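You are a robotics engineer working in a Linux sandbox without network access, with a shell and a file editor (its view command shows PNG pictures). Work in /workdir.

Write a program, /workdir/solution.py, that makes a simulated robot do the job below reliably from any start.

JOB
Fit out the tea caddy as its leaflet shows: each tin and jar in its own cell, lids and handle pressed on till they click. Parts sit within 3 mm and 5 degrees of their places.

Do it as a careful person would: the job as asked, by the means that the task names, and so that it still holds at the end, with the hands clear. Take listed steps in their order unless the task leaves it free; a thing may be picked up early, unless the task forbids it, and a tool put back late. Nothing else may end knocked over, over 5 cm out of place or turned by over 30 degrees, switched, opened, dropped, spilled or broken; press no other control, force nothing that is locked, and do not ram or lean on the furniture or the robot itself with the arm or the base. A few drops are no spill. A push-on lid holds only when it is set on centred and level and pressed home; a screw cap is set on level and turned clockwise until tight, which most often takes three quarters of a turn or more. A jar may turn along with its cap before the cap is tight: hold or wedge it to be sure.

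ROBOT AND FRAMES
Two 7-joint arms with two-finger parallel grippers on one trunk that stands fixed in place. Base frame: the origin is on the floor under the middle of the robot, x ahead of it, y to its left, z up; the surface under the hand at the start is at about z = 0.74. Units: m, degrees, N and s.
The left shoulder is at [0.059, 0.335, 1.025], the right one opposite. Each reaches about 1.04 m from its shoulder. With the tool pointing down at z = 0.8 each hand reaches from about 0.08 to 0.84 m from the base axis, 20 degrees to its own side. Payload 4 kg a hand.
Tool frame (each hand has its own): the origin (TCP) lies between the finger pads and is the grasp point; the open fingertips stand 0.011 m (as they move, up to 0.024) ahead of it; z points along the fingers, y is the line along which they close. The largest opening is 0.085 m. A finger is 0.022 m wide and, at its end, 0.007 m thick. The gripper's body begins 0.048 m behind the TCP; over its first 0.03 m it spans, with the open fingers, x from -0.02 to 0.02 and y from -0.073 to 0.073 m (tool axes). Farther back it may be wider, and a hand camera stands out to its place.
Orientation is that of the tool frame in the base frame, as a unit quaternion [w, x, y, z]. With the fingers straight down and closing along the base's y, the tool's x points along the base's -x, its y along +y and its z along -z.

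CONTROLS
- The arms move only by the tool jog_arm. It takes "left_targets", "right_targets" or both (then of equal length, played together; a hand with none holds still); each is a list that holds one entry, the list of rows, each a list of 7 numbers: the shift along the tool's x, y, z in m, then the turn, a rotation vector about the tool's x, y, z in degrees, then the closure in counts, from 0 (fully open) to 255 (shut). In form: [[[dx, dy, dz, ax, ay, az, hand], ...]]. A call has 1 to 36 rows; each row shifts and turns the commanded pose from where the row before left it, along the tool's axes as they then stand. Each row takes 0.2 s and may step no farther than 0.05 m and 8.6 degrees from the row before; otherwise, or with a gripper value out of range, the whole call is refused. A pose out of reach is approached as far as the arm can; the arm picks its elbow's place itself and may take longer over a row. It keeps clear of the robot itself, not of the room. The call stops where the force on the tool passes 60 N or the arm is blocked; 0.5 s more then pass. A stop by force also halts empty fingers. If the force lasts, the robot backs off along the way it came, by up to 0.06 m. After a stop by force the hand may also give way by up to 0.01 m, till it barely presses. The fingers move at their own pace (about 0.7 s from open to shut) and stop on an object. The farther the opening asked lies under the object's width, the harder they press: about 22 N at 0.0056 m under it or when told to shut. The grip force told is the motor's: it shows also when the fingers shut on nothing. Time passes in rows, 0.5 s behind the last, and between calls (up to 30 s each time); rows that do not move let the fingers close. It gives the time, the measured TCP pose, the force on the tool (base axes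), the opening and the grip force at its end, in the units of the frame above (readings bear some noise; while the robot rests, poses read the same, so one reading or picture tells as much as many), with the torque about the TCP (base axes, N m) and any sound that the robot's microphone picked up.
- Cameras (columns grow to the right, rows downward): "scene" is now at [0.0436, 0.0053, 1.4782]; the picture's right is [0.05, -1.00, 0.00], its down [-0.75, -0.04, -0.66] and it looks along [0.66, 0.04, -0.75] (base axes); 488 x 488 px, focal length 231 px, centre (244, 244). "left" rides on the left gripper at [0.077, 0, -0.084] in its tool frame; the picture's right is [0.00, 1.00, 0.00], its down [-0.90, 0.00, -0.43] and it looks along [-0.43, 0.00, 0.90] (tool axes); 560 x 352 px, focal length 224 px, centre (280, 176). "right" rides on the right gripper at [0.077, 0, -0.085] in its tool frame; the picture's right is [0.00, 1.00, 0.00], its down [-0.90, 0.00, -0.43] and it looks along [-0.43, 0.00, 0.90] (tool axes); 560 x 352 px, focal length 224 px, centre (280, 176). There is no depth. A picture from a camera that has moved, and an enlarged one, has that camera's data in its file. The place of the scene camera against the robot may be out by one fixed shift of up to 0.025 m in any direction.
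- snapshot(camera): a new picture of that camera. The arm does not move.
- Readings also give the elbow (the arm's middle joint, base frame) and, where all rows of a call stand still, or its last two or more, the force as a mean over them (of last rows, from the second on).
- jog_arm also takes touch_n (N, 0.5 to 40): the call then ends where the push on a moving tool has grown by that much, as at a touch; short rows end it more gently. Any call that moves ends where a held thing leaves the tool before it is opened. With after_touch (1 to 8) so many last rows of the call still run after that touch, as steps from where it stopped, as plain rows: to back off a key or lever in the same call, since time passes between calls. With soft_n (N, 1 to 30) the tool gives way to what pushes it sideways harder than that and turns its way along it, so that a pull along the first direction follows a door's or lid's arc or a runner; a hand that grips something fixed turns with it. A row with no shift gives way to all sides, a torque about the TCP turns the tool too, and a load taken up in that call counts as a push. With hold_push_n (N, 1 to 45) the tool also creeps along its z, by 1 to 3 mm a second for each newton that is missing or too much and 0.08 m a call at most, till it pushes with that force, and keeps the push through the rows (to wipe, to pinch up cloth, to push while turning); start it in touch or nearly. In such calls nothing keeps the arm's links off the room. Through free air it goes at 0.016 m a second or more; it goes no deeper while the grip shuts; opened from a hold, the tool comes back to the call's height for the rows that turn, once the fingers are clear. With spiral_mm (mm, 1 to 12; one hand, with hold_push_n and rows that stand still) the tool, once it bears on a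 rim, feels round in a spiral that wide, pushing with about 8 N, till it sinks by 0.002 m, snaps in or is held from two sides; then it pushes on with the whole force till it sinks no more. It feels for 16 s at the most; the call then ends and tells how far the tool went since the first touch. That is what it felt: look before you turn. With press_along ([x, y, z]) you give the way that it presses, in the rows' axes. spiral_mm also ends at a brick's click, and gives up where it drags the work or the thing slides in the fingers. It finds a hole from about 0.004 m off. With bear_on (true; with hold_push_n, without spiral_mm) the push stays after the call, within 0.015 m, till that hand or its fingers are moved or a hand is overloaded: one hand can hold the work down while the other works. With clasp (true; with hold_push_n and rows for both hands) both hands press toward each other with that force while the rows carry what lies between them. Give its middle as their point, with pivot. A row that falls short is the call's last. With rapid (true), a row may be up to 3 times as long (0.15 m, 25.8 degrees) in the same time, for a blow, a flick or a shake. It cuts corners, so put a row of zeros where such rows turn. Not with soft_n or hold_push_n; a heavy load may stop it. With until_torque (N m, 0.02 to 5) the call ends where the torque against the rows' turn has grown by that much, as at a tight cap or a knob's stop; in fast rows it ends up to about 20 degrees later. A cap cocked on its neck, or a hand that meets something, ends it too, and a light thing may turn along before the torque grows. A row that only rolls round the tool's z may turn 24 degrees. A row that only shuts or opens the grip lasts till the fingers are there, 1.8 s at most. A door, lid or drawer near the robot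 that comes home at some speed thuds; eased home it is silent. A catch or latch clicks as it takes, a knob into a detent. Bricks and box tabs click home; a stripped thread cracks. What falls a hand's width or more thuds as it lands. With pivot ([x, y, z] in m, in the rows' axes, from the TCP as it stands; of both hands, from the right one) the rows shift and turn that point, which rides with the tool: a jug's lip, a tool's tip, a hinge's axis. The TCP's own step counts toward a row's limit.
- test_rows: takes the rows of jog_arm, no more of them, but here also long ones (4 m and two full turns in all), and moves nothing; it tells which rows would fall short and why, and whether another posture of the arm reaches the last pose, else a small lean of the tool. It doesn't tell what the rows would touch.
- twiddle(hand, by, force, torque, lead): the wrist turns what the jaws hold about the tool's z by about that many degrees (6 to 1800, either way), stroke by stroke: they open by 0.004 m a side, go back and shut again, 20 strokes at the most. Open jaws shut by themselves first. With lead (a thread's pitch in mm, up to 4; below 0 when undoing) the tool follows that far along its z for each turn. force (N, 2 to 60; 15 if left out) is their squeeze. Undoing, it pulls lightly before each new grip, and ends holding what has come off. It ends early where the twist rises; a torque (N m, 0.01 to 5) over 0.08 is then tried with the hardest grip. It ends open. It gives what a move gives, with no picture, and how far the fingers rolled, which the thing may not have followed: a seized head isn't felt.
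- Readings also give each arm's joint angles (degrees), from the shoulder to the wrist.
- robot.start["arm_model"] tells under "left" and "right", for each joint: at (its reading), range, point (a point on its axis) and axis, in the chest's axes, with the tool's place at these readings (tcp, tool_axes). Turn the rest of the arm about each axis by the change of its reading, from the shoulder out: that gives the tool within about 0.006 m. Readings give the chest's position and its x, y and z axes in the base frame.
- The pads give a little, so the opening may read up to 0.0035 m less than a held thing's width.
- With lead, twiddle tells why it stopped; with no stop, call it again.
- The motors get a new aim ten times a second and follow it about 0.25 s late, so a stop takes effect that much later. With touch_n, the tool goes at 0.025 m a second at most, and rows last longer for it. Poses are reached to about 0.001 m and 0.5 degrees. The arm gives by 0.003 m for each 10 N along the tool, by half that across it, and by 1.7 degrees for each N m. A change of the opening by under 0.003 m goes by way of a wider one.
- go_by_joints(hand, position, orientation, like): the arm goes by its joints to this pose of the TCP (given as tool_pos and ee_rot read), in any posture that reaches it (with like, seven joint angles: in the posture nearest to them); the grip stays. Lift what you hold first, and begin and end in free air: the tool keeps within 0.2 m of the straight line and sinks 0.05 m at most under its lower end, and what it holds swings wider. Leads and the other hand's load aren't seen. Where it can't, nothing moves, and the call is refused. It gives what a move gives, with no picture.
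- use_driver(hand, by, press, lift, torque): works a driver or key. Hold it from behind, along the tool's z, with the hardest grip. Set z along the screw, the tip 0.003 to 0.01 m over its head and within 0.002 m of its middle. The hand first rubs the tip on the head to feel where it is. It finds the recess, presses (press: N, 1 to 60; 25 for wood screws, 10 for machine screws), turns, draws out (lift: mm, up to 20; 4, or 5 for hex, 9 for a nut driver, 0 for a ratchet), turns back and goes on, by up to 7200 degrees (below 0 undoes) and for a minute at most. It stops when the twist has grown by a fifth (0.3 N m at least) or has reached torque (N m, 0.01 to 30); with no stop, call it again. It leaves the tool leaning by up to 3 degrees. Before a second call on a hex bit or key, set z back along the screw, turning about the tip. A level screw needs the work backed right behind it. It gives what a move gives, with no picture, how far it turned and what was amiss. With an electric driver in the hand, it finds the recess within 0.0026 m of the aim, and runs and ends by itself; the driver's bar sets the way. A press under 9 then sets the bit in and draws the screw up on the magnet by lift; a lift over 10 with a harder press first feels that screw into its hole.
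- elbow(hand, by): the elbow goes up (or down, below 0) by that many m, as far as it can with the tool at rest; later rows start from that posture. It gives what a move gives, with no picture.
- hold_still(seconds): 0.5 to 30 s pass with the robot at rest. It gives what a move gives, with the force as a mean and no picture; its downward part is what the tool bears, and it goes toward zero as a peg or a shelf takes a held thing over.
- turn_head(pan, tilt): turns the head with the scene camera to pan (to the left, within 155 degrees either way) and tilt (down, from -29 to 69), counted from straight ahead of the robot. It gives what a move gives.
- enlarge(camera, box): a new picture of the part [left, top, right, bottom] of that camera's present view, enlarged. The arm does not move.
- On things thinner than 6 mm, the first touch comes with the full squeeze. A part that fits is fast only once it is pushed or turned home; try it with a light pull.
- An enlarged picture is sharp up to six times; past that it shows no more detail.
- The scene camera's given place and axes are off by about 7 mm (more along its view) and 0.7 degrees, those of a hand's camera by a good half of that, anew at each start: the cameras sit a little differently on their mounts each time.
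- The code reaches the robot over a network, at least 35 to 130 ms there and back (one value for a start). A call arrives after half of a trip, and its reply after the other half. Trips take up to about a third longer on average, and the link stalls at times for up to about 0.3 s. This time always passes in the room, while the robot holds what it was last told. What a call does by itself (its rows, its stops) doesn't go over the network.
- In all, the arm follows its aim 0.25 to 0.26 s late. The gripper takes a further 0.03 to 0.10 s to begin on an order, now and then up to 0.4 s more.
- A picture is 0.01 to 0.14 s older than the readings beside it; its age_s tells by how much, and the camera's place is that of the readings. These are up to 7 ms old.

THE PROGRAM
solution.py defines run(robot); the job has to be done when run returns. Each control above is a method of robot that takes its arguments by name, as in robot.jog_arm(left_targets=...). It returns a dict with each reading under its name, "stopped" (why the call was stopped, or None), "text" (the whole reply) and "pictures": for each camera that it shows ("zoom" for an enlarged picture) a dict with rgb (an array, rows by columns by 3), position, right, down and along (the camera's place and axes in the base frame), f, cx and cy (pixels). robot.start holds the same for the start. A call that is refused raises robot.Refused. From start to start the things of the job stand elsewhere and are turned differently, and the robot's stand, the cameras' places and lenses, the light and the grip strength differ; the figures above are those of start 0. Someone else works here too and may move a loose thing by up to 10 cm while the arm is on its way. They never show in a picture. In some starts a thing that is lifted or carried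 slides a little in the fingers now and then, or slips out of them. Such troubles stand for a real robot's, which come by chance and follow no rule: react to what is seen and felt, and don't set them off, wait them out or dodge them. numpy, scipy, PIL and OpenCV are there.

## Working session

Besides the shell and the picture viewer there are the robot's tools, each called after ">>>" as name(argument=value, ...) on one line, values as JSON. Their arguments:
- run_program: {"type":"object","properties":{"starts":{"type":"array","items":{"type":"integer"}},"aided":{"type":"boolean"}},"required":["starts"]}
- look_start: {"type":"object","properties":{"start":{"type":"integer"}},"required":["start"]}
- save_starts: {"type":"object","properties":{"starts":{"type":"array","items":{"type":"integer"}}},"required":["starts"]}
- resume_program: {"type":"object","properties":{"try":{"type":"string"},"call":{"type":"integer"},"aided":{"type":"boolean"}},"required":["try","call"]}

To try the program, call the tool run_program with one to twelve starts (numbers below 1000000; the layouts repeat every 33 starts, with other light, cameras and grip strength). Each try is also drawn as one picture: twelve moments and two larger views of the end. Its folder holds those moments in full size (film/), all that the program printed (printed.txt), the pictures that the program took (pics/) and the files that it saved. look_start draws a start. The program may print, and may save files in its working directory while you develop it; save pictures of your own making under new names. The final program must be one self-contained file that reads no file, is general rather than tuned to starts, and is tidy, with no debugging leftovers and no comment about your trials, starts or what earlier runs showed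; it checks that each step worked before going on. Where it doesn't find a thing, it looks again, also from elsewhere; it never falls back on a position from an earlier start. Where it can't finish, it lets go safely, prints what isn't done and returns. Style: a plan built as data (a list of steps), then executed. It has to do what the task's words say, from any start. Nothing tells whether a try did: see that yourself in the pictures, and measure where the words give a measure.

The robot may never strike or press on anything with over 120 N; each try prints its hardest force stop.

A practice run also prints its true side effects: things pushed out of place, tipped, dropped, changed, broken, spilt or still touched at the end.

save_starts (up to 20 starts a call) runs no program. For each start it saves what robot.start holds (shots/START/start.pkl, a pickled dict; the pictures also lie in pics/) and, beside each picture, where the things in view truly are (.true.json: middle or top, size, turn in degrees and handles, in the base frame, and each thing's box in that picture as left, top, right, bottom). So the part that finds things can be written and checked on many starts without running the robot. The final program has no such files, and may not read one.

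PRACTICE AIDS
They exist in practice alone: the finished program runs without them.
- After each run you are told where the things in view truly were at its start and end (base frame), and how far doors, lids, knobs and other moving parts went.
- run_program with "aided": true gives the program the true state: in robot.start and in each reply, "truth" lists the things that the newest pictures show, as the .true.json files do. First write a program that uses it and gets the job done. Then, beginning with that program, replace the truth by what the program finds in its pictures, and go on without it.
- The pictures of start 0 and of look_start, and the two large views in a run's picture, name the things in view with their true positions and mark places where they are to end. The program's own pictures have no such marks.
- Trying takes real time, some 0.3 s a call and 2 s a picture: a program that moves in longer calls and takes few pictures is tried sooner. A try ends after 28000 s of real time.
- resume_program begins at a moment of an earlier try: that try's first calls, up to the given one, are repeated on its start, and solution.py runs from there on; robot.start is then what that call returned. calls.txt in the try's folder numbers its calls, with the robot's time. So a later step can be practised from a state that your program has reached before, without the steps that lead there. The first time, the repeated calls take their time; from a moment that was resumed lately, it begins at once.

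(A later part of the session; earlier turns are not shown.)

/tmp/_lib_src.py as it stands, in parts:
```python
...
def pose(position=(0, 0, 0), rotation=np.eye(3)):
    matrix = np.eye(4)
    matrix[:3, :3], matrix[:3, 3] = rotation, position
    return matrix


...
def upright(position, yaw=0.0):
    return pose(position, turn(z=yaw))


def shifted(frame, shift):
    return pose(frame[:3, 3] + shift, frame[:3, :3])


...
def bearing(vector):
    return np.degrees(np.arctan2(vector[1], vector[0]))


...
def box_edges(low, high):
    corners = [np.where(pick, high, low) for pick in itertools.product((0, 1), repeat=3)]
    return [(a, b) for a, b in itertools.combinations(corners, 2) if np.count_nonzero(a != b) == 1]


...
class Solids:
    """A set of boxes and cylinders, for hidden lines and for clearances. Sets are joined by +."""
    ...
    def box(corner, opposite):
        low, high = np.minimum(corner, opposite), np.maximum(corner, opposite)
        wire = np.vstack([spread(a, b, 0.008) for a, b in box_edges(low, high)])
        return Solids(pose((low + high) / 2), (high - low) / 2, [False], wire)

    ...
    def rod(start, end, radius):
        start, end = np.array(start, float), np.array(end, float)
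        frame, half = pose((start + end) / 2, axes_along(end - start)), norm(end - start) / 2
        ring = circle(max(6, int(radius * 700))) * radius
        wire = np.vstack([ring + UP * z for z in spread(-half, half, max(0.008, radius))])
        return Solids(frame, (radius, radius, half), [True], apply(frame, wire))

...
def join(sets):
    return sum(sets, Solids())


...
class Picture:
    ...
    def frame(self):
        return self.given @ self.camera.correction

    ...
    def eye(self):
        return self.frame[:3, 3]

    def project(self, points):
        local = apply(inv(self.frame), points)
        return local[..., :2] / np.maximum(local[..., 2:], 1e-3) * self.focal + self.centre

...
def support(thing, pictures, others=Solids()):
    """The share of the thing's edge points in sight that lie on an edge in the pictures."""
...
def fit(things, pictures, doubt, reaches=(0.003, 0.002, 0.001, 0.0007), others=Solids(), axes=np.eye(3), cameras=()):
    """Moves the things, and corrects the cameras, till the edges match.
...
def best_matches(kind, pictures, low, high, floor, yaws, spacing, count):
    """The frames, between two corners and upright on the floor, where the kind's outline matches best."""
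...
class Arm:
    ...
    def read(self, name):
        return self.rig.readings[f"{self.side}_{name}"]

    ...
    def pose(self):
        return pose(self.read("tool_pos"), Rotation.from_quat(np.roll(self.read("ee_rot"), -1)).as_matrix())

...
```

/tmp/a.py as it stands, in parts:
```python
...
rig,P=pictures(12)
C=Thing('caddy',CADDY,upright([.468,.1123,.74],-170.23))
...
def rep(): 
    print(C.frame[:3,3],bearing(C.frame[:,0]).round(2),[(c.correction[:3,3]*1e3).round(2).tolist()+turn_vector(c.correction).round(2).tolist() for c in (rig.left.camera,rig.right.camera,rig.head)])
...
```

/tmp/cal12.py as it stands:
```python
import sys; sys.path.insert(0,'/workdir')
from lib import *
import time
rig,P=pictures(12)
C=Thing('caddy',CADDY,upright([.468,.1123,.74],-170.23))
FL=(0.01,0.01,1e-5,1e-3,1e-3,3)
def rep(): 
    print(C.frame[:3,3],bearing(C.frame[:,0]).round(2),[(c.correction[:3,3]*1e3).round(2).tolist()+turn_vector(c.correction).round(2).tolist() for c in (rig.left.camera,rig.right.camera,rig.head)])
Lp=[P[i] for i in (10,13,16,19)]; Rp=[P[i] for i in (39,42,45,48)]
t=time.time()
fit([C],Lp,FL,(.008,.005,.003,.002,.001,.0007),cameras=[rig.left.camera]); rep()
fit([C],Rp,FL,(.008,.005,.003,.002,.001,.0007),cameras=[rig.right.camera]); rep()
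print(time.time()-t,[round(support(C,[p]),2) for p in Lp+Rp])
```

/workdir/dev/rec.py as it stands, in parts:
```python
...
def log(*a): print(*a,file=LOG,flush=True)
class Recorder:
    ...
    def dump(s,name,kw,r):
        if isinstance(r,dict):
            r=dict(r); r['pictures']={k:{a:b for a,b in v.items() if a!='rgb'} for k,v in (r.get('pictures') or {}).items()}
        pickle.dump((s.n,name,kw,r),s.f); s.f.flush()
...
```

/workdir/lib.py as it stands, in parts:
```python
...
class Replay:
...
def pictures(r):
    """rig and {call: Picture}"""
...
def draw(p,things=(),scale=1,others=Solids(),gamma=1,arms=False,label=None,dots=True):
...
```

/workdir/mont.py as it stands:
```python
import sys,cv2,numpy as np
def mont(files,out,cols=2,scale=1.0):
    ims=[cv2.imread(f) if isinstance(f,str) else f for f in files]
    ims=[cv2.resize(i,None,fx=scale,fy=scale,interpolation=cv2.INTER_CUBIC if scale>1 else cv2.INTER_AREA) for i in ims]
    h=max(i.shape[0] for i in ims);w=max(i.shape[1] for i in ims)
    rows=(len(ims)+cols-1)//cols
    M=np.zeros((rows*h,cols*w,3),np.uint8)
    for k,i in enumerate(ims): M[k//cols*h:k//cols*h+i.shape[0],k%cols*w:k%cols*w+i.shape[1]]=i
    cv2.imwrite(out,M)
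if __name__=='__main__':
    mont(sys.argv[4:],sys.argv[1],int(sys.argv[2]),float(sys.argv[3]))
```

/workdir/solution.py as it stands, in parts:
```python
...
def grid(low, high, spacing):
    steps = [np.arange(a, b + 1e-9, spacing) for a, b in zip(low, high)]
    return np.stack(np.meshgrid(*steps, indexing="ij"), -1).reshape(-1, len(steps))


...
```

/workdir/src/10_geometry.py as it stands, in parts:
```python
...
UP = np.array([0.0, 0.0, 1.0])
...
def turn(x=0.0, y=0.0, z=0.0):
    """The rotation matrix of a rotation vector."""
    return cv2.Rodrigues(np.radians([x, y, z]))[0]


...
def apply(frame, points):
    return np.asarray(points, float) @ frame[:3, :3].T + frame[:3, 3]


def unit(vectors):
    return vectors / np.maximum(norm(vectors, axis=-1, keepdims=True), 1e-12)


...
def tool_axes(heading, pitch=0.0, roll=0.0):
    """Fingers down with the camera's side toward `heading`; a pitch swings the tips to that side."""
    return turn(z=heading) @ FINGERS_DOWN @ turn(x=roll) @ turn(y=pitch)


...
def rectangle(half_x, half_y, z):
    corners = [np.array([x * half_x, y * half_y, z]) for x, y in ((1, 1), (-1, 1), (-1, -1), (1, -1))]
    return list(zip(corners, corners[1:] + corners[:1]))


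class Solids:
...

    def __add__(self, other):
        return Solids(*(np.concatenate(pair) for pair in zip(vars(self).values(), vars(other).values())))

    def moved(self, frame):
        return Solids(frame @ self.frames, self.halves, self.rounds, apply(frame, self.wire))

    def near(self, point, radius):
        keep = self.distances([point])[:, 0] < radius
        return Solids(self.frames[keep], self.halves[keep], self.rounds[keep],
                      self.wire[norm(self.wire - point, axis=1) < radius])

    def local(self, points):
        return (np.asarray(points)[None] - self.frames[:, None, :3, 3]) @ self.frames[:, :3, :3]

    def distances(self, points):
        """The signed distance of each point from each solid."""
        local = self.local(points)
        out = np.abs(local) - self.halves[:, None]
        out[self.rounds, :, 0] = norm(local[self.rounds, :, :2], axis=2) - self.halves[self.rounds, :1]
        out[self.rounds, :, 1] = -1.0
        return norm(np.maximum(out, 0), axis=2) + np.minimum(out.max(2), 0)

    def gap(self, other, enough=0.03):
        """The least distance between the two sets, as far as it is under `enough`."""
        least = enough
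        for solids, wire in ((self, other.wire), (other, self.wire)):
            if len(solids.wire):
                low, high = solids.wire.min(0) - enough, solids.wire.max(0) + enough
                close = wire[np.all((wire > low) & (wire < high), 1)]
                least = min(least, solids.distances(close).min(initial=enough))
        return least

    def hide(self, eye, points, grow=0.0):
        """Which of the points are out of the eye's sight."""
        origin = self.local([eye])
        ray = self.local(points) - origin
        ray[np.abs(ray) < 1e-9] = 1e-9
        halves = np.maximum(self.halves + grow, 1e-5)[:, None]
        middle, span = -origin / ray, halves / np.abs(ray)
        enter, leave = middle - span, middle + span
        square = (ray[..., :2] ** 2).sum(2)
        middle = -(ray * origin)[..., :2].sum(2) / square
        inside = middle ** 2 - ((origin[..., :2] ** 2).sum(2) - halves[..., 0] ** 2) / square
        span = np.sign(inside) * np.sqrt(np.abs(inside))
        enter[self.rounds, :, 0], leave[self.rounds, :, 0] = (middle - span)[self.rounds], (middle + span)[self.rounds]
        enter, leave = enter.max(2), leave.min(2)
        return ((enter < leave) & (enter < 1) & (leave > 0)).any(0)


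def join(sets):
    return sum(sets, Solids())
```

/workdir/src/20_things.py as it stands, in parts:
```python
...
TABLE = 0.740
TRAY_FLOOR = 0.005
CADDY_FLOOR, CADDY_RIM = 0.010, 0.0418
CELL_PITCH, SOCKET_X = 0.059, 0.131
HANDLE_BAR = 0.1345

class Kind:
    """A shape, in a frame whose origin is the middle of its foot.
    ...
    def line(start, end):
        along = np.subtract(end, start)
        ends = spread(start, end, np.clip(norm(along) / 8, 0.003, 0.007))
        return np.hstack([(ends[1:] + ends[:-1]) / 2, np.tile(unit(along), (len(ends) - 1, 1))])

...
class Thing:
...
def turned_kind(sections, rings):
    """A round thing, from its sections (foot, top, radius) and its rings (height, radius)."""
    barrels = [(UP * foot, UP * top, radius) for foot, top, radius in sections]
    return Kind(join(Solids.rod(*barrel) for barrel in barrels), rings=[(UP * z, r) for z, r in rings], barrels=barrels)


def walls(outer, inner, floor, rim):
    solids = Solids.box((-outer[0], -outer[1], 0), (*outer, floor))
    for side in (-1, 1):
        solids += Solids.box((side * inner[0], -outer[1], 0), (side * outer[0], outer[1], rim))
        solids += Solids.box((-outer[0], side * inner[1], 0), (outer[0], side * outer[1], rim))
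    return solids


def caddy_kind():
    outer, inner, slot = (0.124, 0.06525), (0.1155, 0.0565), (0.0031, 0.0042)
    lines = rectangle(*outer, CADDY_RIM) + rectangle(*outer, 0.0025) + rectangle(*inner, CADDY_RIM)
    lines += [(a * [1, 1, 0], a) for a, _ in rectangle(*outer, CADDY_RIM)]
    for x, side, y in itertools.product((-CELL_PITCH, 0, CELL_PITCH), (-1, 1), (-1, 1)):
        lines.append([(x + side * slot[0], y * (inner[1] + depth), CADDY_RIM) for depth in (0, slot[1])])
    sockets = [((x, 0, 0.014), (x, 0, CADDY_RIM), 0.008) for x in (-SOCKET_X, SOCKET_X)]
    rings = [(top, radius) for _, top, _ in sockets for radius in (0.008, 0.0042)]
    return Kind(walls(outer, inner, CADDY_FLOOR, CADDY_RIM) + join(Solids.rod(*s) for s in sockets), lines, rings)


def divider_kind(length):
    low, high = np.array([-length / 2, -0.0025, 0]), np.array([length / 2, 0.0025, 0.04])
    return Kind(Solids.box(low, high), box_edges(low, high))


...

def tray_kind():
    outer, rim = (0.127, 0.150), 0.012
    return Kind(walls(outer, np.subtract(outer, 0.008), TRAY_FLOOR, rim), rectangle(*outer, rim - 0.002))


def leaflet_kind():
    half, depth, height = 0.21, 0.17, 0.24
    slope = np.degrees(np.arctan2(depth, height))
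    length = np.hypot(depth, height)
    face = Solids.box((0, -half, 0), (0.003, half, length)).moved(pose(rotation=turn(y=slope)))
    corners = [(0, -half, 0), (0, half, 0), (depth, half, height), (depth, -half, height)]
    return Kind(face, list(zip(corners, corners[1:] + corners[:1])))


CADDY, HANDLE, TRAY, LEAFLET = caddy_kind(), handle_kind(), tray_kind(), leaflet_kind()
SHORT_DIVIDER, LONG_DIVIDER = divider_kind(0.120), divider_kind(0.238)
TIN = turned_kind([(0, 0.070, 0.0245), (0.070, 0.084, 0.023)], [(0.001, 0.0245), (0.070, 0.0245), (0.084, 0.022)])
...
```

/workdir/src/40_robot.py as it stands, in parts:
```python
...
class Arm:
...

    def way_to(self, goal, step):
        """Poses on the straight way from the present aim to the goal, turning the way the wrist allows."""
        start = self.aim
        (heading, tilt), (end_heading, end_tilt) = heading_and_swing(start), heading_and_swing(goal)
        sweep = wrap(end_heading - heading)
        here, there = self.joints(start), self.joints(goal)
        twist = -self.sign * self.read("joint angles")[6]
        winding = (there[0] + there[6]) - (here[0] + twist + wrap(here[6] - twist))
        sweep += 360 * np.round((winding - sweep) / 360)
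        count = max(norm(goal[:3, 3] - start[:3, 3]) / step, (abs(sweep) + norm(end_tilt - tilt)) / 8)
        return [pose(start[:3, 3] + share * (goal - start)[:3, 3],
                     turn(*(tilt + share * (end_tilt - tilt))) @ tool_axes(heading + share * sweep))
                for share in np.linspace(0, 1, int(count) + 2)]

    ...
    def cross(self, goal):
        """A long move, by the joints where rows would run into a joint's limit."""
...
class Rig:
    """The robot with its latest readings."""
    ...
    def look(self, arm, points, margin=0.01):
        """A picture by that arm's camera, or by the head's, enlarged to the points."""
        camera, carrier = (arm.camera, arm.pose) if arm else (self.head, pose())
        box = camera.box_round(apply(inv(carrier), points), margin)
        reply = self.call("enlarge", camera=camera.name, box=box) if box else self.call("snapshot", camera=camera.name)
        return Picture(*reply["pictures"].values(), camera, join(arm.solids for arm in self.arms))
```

View /workdir/v/a.png

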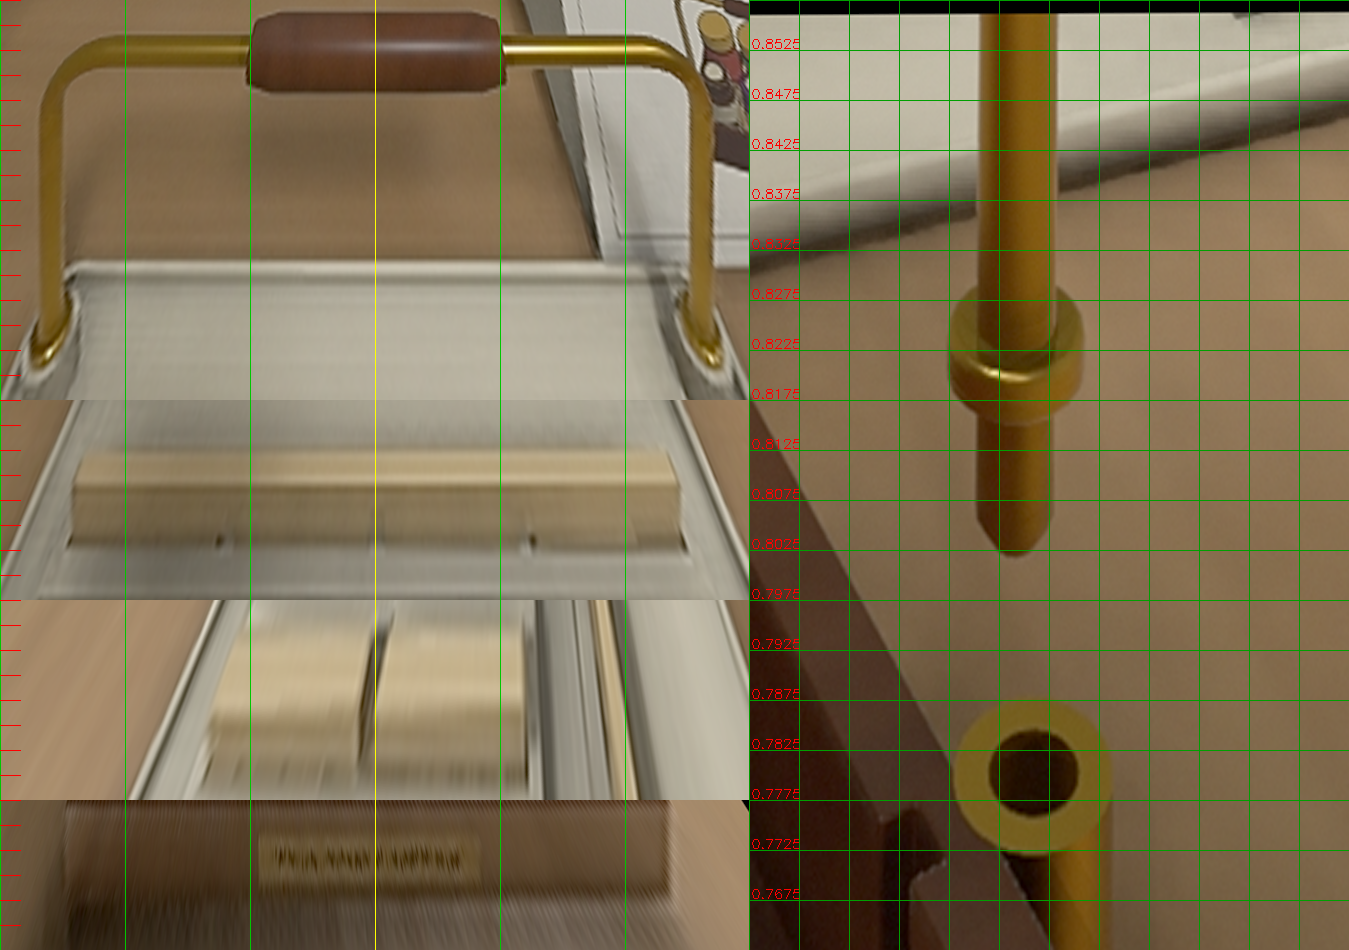

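```bash
cd /workdir && python3 - <<'E'
s=open('src/20_things.py').read()
a=s.index('def divider_kind'); b=s.index('def tray_kind')
s=s[:a]+'''def divider_kind(length, notches, open_side):
    low, high = np.array([-length / 2, -0.0024, 0.0002]), np.array([length / 2, 0.0024, 0.0398])
    lines = box_edges(low, high)
    for x, side, y in itertools.product(notches, (-0.003, 0.003), (low[1], high[1])):
        lines.append([(x + side, y, z) for z in (0.02, open_side)])
    return Kind(Solids.box(low, high), lines)


def handle_kind():
    bend = 0.025
    arc = [(SOCKET_X - bend + bend * np.sin(a), 0, HANDLE_BAR - bend + bend * np.cos(a))
           for a in np.linspace(0, np.pi / 2, 5)]
    way = [(0.05, 0, HANDLE_BAR), *arc, (SOCKET_X, 0, HANDLE_PIN + 0.004), (SOCKET_X, 0, HANDLE_PIN), (SOCKET_X, 0, 0)]
    radii = [0.004] * 6 + [0.0067, 0.0038]
    barrels = [((-0.042, 0, HANDLE_BAR), (0.042, 0, HANDLE_BAR), 0.0102)]
    for side in (-1, 1):
        points = np.multiply(way, (side, 1, 1))
        barrels += [*zip(points, points[1:], radii), ((side * 0.042, 0, HANDLE_BAR), points[0], 0.009)]
    rings = [((x, 0, HANDLE_PIN + 0.002), 0.0067) for x in (-SOCKET_X, SOCKET_X)]
    return Kind(join(Solids.rod(*barrel) for barrel in barrels), rings=rings, barrels=barrels)


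'''+s[b:]
a=s.index('SHORT_DIVIDER, LONG')
s=s[:a]+'''SHORT_DIVIDER = divider_kind(0.120, [0], 0.04)
LONG_DIVIDER = divider_kind(0.238, [-CELL_PITCH, 0, CELL_PITCH], 0)
TIN = turned_kind([(0, 0.0713, 0.0243), (0.0713, 0.083, 0.0226)], [(0.0015, 0.0243), (0.0713, 0.024), (0.083, 0.0207)])
JAR = turned_kind([(0, 0.054, 0.0243), (0.054, 0.0715, 0.0211)],
                  [(0.0012, 0.0243), (0.041, 0.0243), (0.0714, 0.0206), (0.0718, 0.0136)])
LID = turned_kind([(0, 0.0152, 0.0251)], [(0, 0.0251), (0.0152, 0.0246)])
'''
s=s.replace("HANDLE_BAR = 0.1345","HANDLE_BAR, HANDLE_PIN = 0.135, 0.019")
open('src/20_things.py','w').write(s)
s=open('lib.py').read()
s+='''
def rectify(p,o,ex,ey,w,h,res,gamma=.7):
    xs=(np.arange(int(w/res))+.5)*res-w/2; ys=(np.arange(int(h/res))+.5)*res-h/2
    X=np.array(o)+xs[None,:,None]*np.array(ex)-ys[:,None,None]*np.array(ey)
    u=p.project(X).astype(np.float32)
    return np.uint8((cv2.remap(p.rgb,u[...,0],u[...,1],cv2.INTER_CUBIC)[:,:,::-1].clip(0,255)/255)**gamma*255).copy()
'''
open('lib.py','w').write(s)
E
cat /tmp/cal12.py > /tmp/a.py; cat >> /tmp/a.py <<'E'
T=[Thing('tin',TIN,upright([.424,-.0816,.74])),Thing('jar',JAR,upright([.5445,-.1558,.745])),Thing('lid',LID,upright([.4444,-.1878,.74]))]
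for t,ids in zip(T,((51,54,57),(60,63,66),(69,72,75))):
    f0=t.frame.copy()
    for sel in [[i] for i in ids]+[ids]:
        t.frame=shifted(f0,[.001,-.001,0]); fit([t],[P[i] for i in sel],(.005,.005,1e-5,1e-3,1e-3,1e-3)); print(t.name,sel,((t.frame-f0)[:3,3]*1e3).round(2),support(t,[P[i] for i in sel]))
D=[Thing('s',SHORT_DIVIDER,upright([.605,y,.746])) for y in (.35,.41,.47)]+[Thing('l',LONG_DIVIDER,upright([.699,.41,.746],-90))]
st=Solids.box((.5,.25,.74),(.72,.55,.764))
fit(D,[P[i] for i in (22,25,28)],(.005,.005,.002,1e-3,1e-3,2),others=st)
for d in D: print(d.frame[:3,3],bearing(d.frame[:,0]).round(2),support(d,[P[i] for i in (22,25,28)],st))
H=Thing('h',HANDLE,upright([.74,.41,.745],-90)); fit([H],[P[i] for i in (22,25,28)],(.005,.005,.002,3,3,2),others=Solids.box((.72,.2,.74),(.76,.6,.764))); print(H.frame,support(H,[P[i] for i in (22,25,28)]))
C.frame=upright([.468,.1122,.74],-170.48)
S=[P[i] for i in (5,6,7)]
c=Thing('c',CADDY,best_matches(CADDY,S,[.35,-.1],[.75,.3],.74,np.arange(0,180,4),.008,1)[0]); print(c.frame[:3,3],bearing(c.frame[:,0]))
g=rig.head.mount; rig.head.correction=inv(g)@pose(C.frame[:3,3]-c.frame[:3,3])@g
allT=[C,H]+D+T
fit([C],S,(1e-5,)*3+(1e-3,)*3,(.01,.006,.004,.002),cameras=[rig.head]); rep()
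fit(allT,S,(.0005,)*3+(.1,)*3,(.01,.006,.004,.002,.001),cameras=[rig.head],others=st); rep(); print([round(support(t,S,st),2) for t in allT])
im1=rectify(P[78],[.64,-.22,.752],[0,-1,0],[1,0,0],.34,.3,.0005); im2=rectify(P[25],[.64,.41,.752],[0,-1,0],[1,0,0],.34,.3,.0005)
for im in (im1,im2):
    for x in range(0,700,20): cv2.line(im,(x,290),(x,310),(0,0,255)); cv2.line(im,(330,x),(350,x),(0,0,255))
rp=Replay(12); S0=Picture(rp.start['pictures']['scene'],rig.head,Solids())
d=json.load(open('runs/004_start0/pics/002_scene.json')); d['rgb']=cv2.imread('runs/004_start0/pics/002_scene.png')[:,:,::-1]; S1=Picture(d,rig.head,Solids())
mont([im1,im2,draw(S1,allT,4)[520:1120,680:1360],draw(P[31],allT,1.2),draw(P[34],allT,1.2),draw(P[6],allT,1.2)],'v/a.png',3,1)
pickle.dump((rig.left.camera.correction,rig.right.camera.correction,rig.head.correction),open('/tmp/corr12.pkl','wb'))
E
python3 /tmp/a.py
```

```text
[0.468  0.1122 0.74  ] -170.48 [[2.02, -1.31, -1.59, 0.0, -0.3, 0.15], [0.0, 0.0, 0.0, 0.0, 0.0, 0.0], [0.0, 0.0, 0.0, 0.0, 0.0, 0.0]]
[0.4662 0.1129 0.74  ] -170.52 [[2.02, -1.31, -1.59, 0.0, -0.3, 0.15], [-0.61, -1.59, -0.6, 0.25, 0.37, -0.12], [0.0, 0.0, 0.0, 0.0, 0.0, 0.0]]
0.3446769714355469 [np.float64(0.3), np.float64(0.26), np.float64(0.11), np.float64(0.27), np.float64(0.87), np.float64(0.96), np.float64(0.94), np.float64(0.97)]
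tin [51] [0.08 0.31 0.  ] 0.8861788617886179
tin [54] [ 0.22 -0.55 -0.  ] 0.6966292134831461
tin [57] [ 0.03 -0.04  0.  ] 0.9344262295081968
tin (51, 54, 57) [0.04 0.08 0.  ] 0.8203592814371258
jar [60] [-0.03  0.15 -0.  ] 0.9178082191780822
jar [63] [-0.31 -0.06  0.  ] 0.9705882352941176
jar [66] [-0.01 -0.05 -0.  ] 0.8819444444444444
jar (60, 63, 66) [-0.05  0.04  0.  ] 0.8687150837988827
lid [69] [-0.19  0.25  0.  ] 0.8823529411764706
lid [72] [ 0.32 -1.08  0.  ] 0.8979591836734694
lid [75] [ 0.34 -0.19  0.  ] 0.9176470588235294
lid (69, 72, 75) [ 0.29 -0.12  0.  ] 0.8904109589041096
[0.6056 0.3494 0.7458] -0.03 0.8208955223880597
[0.605  0.4093 0.7458] -0.06 0.815668202764977
[0.605  0.4693 0.7455] -0.04 0.7745098039215687
[0.6991 0.4107 0.7424] -89.98 0.9598393574297188
[[-0.0004  1.     -0.0032  0.7418]
 [-1.     -0.0004  0.0016  0.4092]
 [ 0.0016  0.0032  1.      0.743 ]
 [ 0.      0.      0.      1.    ]] 0.7761194029850746
[0.486 0.084 0.74 ] 8.0
[0.468  0.1122 0.74  ] -170.48 [[2.02, -1.31, -1.59, 0.0, -0.3, 0.15], [-0.61, -1.59, -0.6, 0.25, 0.37, -0.12], [-24.16, 7.05, 12.72, -0.72, -0.45, 0.52]]
[0.4674 0.1125 0.7397] -170.5 [[2.02, -1.31, -1.59, 0.0, -0.3, 0.15], [-0.61, -1.59, -0.6, 0.25, 0.37, -0.12], [-20.37, 1.84, 12.89, -1.15, -0.7, 0.77]]
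[np.float64(0.99), np.float64(0.88), np.float64(0.75), np.float64(0.86), np.float64(0.87), np.float64(0.91), np.float64(0.81), np.float64(0.88), np.float64(0.95)]
```

View /workdir/v/a.png

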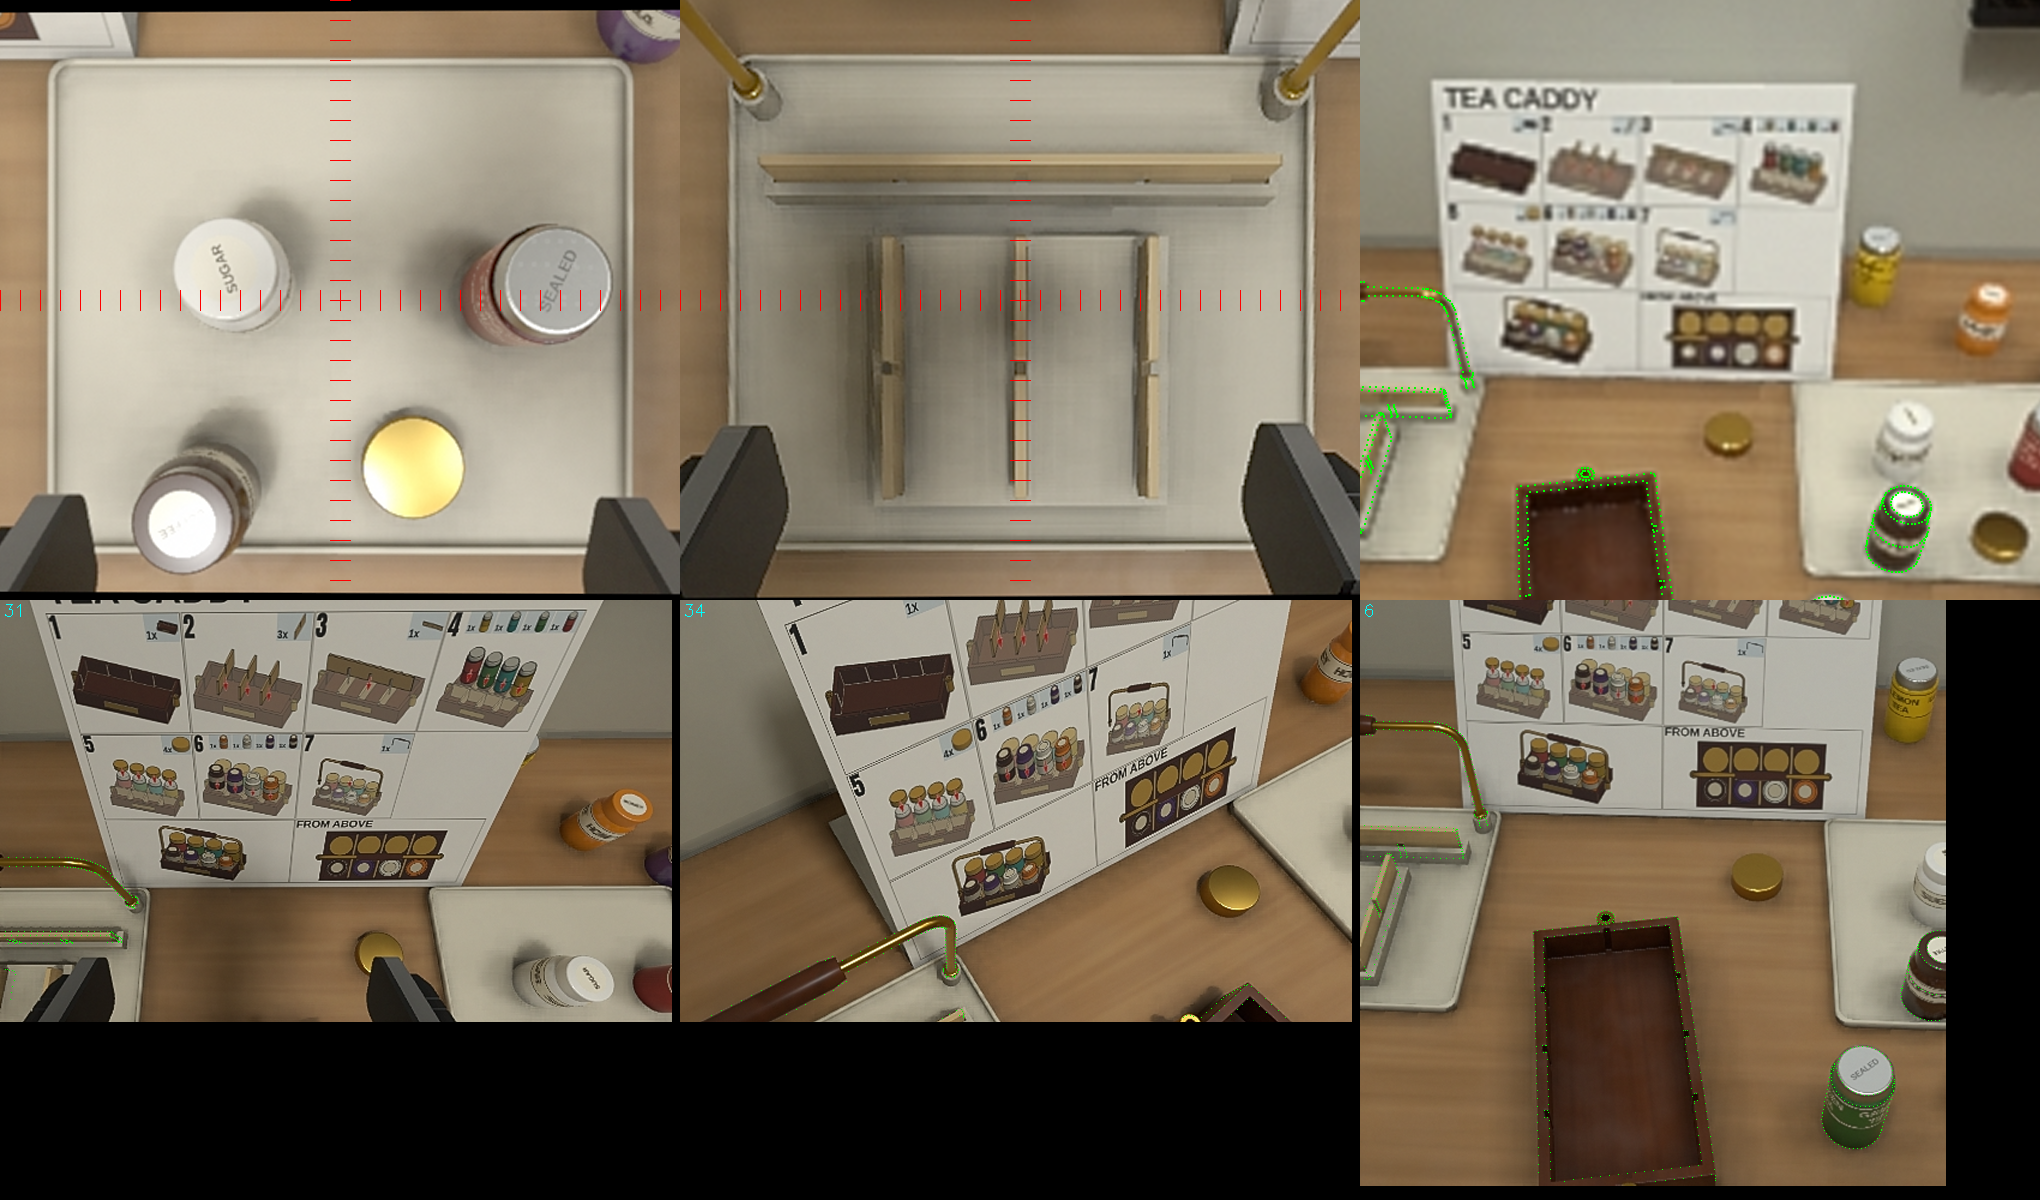

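```bash
cd /workdir && cat > /tmp/a.py <<'E'
from lib import *
rig,P=pictures(12)
rig.left.camera.correction,rig.right.camera.correction,rig.head.correction=pickle.load(open('/tmp/corr12.pkl','rb'))
d=json.load(open('runs/004_start0/pics/002_scene.json')); d['rgb']=cv2.imread('runs/004_start0/pics/002_scene.png')[:,:,::-1]; S1=Picture(d,rig.head,Solids())
def ray(p,u): return p.frame[:3,:3]@np.array([*(np.array(u)-p.centre)/p.focal,1])
def onz(p,u,z=.74): r=ray(p,u); return p.eye+r*(z-p.eye[2])/r[2]
BR=onz(P[31],[461/1.2,(885-600)/1.2]); BL=onz(P[31],[121/1.2,(885-600)/1.2]); print(BR,BL,onz(P[34],[(829-680)/1.2,(818-600)/1.2]),onz(P[34],[(912-680)/1.2,(960-600)/1.2]))
a,b=ray(S1,[187.6,149.6]),ray(S1,[293.4,150.6])
for z in (.96,.98,1.0,1.02,1.04): print(onz(S1,[187.6,149.6],z),onz(S1,[293.4,150.6],z))
for p,u in ((P[31],[27/1.2,0]),(P[31],[604/1.2,0])):
    r=ray(p,u); y=BL[1] if u[0]<100 else BR[1]; print(p.eye+r*(y-p.eye[1])/r[1])
print(onz(S1,[127,191]),onz(S1,[27,357]),onz(S1,[443,378]),onz(S1,[365,196]))
E
PYTHONPATH=. python3 /tmp/a.py
```

```text
Traceback (most recent call last):
  File "/tmp/a.py", line 1, in <module>
    from lib import *
  File "/workdir/lib.py", line 5, in <module>
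    exec(compile(_src,'/tmp/_lib_src.py','exec'))
    ~~~~^^^^^^^^^^^^^^^^^^^^^^^^^^^^^^^^^^^^^^^^^
  File "/tmp/_lib_src.py", line 5, in <module>
    import cv2
ModuleNotFoundError: No module named 'cv2'
```

```bash
cd /workdir && echo $PYTHONPATH; python3 - < /tmp/a.py
```

```text
[ 0.7687 -0.1199  0.74  ] [0.7699 0.3007 0.74  ] [0.9645 0.3008 0.74  ] [0.776  0.3009 0.74  ]
[0.9968 0.3283 0.96  ] [ 0.9964 -0.1299  0.96  ]
[0.9595 0.3164 0.98  ] [ 0.959  -0.1237  0.98  ]
[0.9221 0.3045 1.    ] [ 0.9217 -0.1176  1.    ]
[0.8848 0.2926 1.02  ] [ 0.8844 -0.1114  1.02  ]
[0.8474 0.2806 1.04  ] [ 0.847  -0.1053  1.04  ]
[0.8938 0.3007 0.9911]
[ 0.9065 -0.1199  0.9806]
[0.9845 0.6865 0.74  ] [0.1958 0.6873 0.74  ] [ 0.1984 -0.4973  0.74  ] [ 0.9783 -0.507   0.74  ]
```

```bash
cd /workdir && python3 - <<'E'
s=open('src/10_geometry.py').read()
a=s.index('    def __add__'); b=s.index('    def local(')
s=s[:a]+'''    def __add__(self, other):
        return join([self, other])

    def moved(self, frame):
        return Solids(frame @ self.frames, self.halves, self.rounds, apply(frame, self.wire))

    def only(self, keep):
        return Solids(self.frames[keep], self.halves[keep], self.rounds[keep])

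    def bounds(self):
        extent = np.einsum("nij,nj->ni", np.abs(self.frames[:, :3, :3]), self.halves)
        return self.frames[:, :3, 3] - extent, self.frames[:, :3, 3] + extent

'''+s[b:]
a=s.index('    def gap('); b=s.index('    def hide(')
s=s[:a]+'''    def gap(self, other, enough):
        """The least distance between the two sets, as far as it is under `enough`."""
        (low, high), (other_low, other_high) = self.bounds(), other.bounds()
        near = np.all((low[:, None] < other_high + enough) & (high[:, None] > other_low - enough), 2)
        least = enough
        for solids, wire in ((self.only(near.any(1)), other.wire), (other.only(near.any(0)), self.wire)):
            if len(solids.frames):
                low, high = solids.bounds()
                close = wire[np.all((wire > low.min(0) - enough) & (wire < high.max(0) + enough), 1)]
                least = min(least, solids.distances(close).min(initial=enough))
        return least

'''+s[b:]
s=s.replace('''    return sum(sets, Solids())''','''    return Solids(*map(np.concatenate, zip(*(vars(solids).values() for solids in sets))))''')
open('src/10_geometry.py','w').write(s)

s=open('src/20_things.py').read()
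a=s.index('def walls'); b=s.index('def caddy_kind')
s=s[:a]+'''def walls(outer, inner, rim):
    ends = [Solids.box((side * inner[0], -outer[1], 0), (side * outer[0], outer[1], rim)) for side in (-1, 1)]
    return join(ends + [Solids.box((-outer[0], side * inner[1], 0), (outer[0], side * outer[1], rim)) for side in (-1, 1)])


'''+s[b:]
s=s.replace("walls(outer, inner, CADDY_FLOOR, CADDY_RIM)","walls(outer, inner, CADDY_RIM)")
a=s.index('def tray_kind'); b=s.index('CADDY, HANDLE, TRAY')
s=s[:a]+'''def tray_kind():
    return Kind(walls(TRAY_HALF, np.subtract(TRAY_HALF, 0.007), 0.012), rectangle(*TRAY_HALF, 0.01))


def leaflet_kind():
    half, depth, height = 0.21, 0.1485, 0.257
    face = Solids.box((0, -half, 0), (0.003, half, np.hypot(depth, height)))
    face = face.moved(pose((-depth, 0, 0), turn(y=bearing((height, depth)))))
    corners = [(-depth, -half, 0), (-depth, half, 0), (0, half, height), (0, -half, height)]
    return Kind(face + face.moved(upright((0, 0, 0), 180)), list(zip(corners, corners[1:] + corners[:1])))


'''+s[b:]
s=s.replace("TRAY_FLOOR = 0.005","TRAY_FLOOR, TRAY_HALF = 0.005, (0.123, 0.146)")
open('src/20_things.py','w').write(s)

s=open('src/40_robot.py').read()
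s=s.replace('''    def way_to(self, goal, step):''','''    def viewpoint(self, target, twist, pitch, distance):
        """A pose from which the camera looks at the target, drawn in or out till it is in reach."""
        out = unit((target - self.shoulder) * [1, 1, 0])
        axes = tool_axes(bearing(out) + twist, pitch)
        frame = pose(target - axes @ apply(self.camera.mount, UP * distance), axes)
        frames = (shifted(frame, out * pull) for pull in sorted(np.arange(-0.3, 0.2, 0.02), key=abs))
        return next(filter(self.reaches, frames), None)

    def way_to(self, goal, step):''')
open('src/40_robot.py','w').write(s)
E
cat > dev/x2.py <<'E'

def run(robot):
    rig=Rig(robot); L,R=rig.arms
    def park(a): a.cross(pose([.36,.48*a.sign,1.07],tool_axes(a.sign*60)))
    park(R); park(L)
    S=[rig.look(None,grid([x-.17,y-.2,.74],[x+.17,y+.2,.74],.1).tolist()+[[x+.17,y,.85+.17*(x>.6)]],.02) for x in (.44,.78) for y in (-.36,.04,.44)]
    c=Thing('c',CADDY,best_matches(CADDY,S,[.3,-.3],[.8,.5],TABLE,np.arange(0,180,4),.008,1)[0]); log(c.frame[:3,3],bearing(c.frame[:,0]))
    for tw,p,d,aside in ((-110,-10,.31,.05),(-40,15,.36,-.1),(35,0,.24,.08),(115,-10,.33,-.06)):
        X=c.middle+turn(z=bearing(c.middle-L.shoulder)+tw)@[0,aside,0]
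        T=L.viewpoint(X,tw,p,d)
        if T is None: log('no view'); continue
        L.cross(T); rig.look(L,c.solids.wire,.04)
    park(L)
    for X,tw,p,d in (((.48,-.3),-110,0,.33),((.78,-.33),-30,30,.36),((.72,-.06),35,25,.32),((.55,-.15),115,0,.27)):
        T=R.viewpoint(np.array([*X,.78]),tw,p,d)
        if T is None: log('no view'); continue
        R.cross(T); rig.look(R,[[*X,.78]],1)
    park(R)
    rig.look(None,[[.78,-.12,.74],[.78,.3,.74],[.86,.1,.9]],0.03)
E
cat src/*.py dev/x2.py dev/rec.py > solution.py
```

```text
(no output)
```

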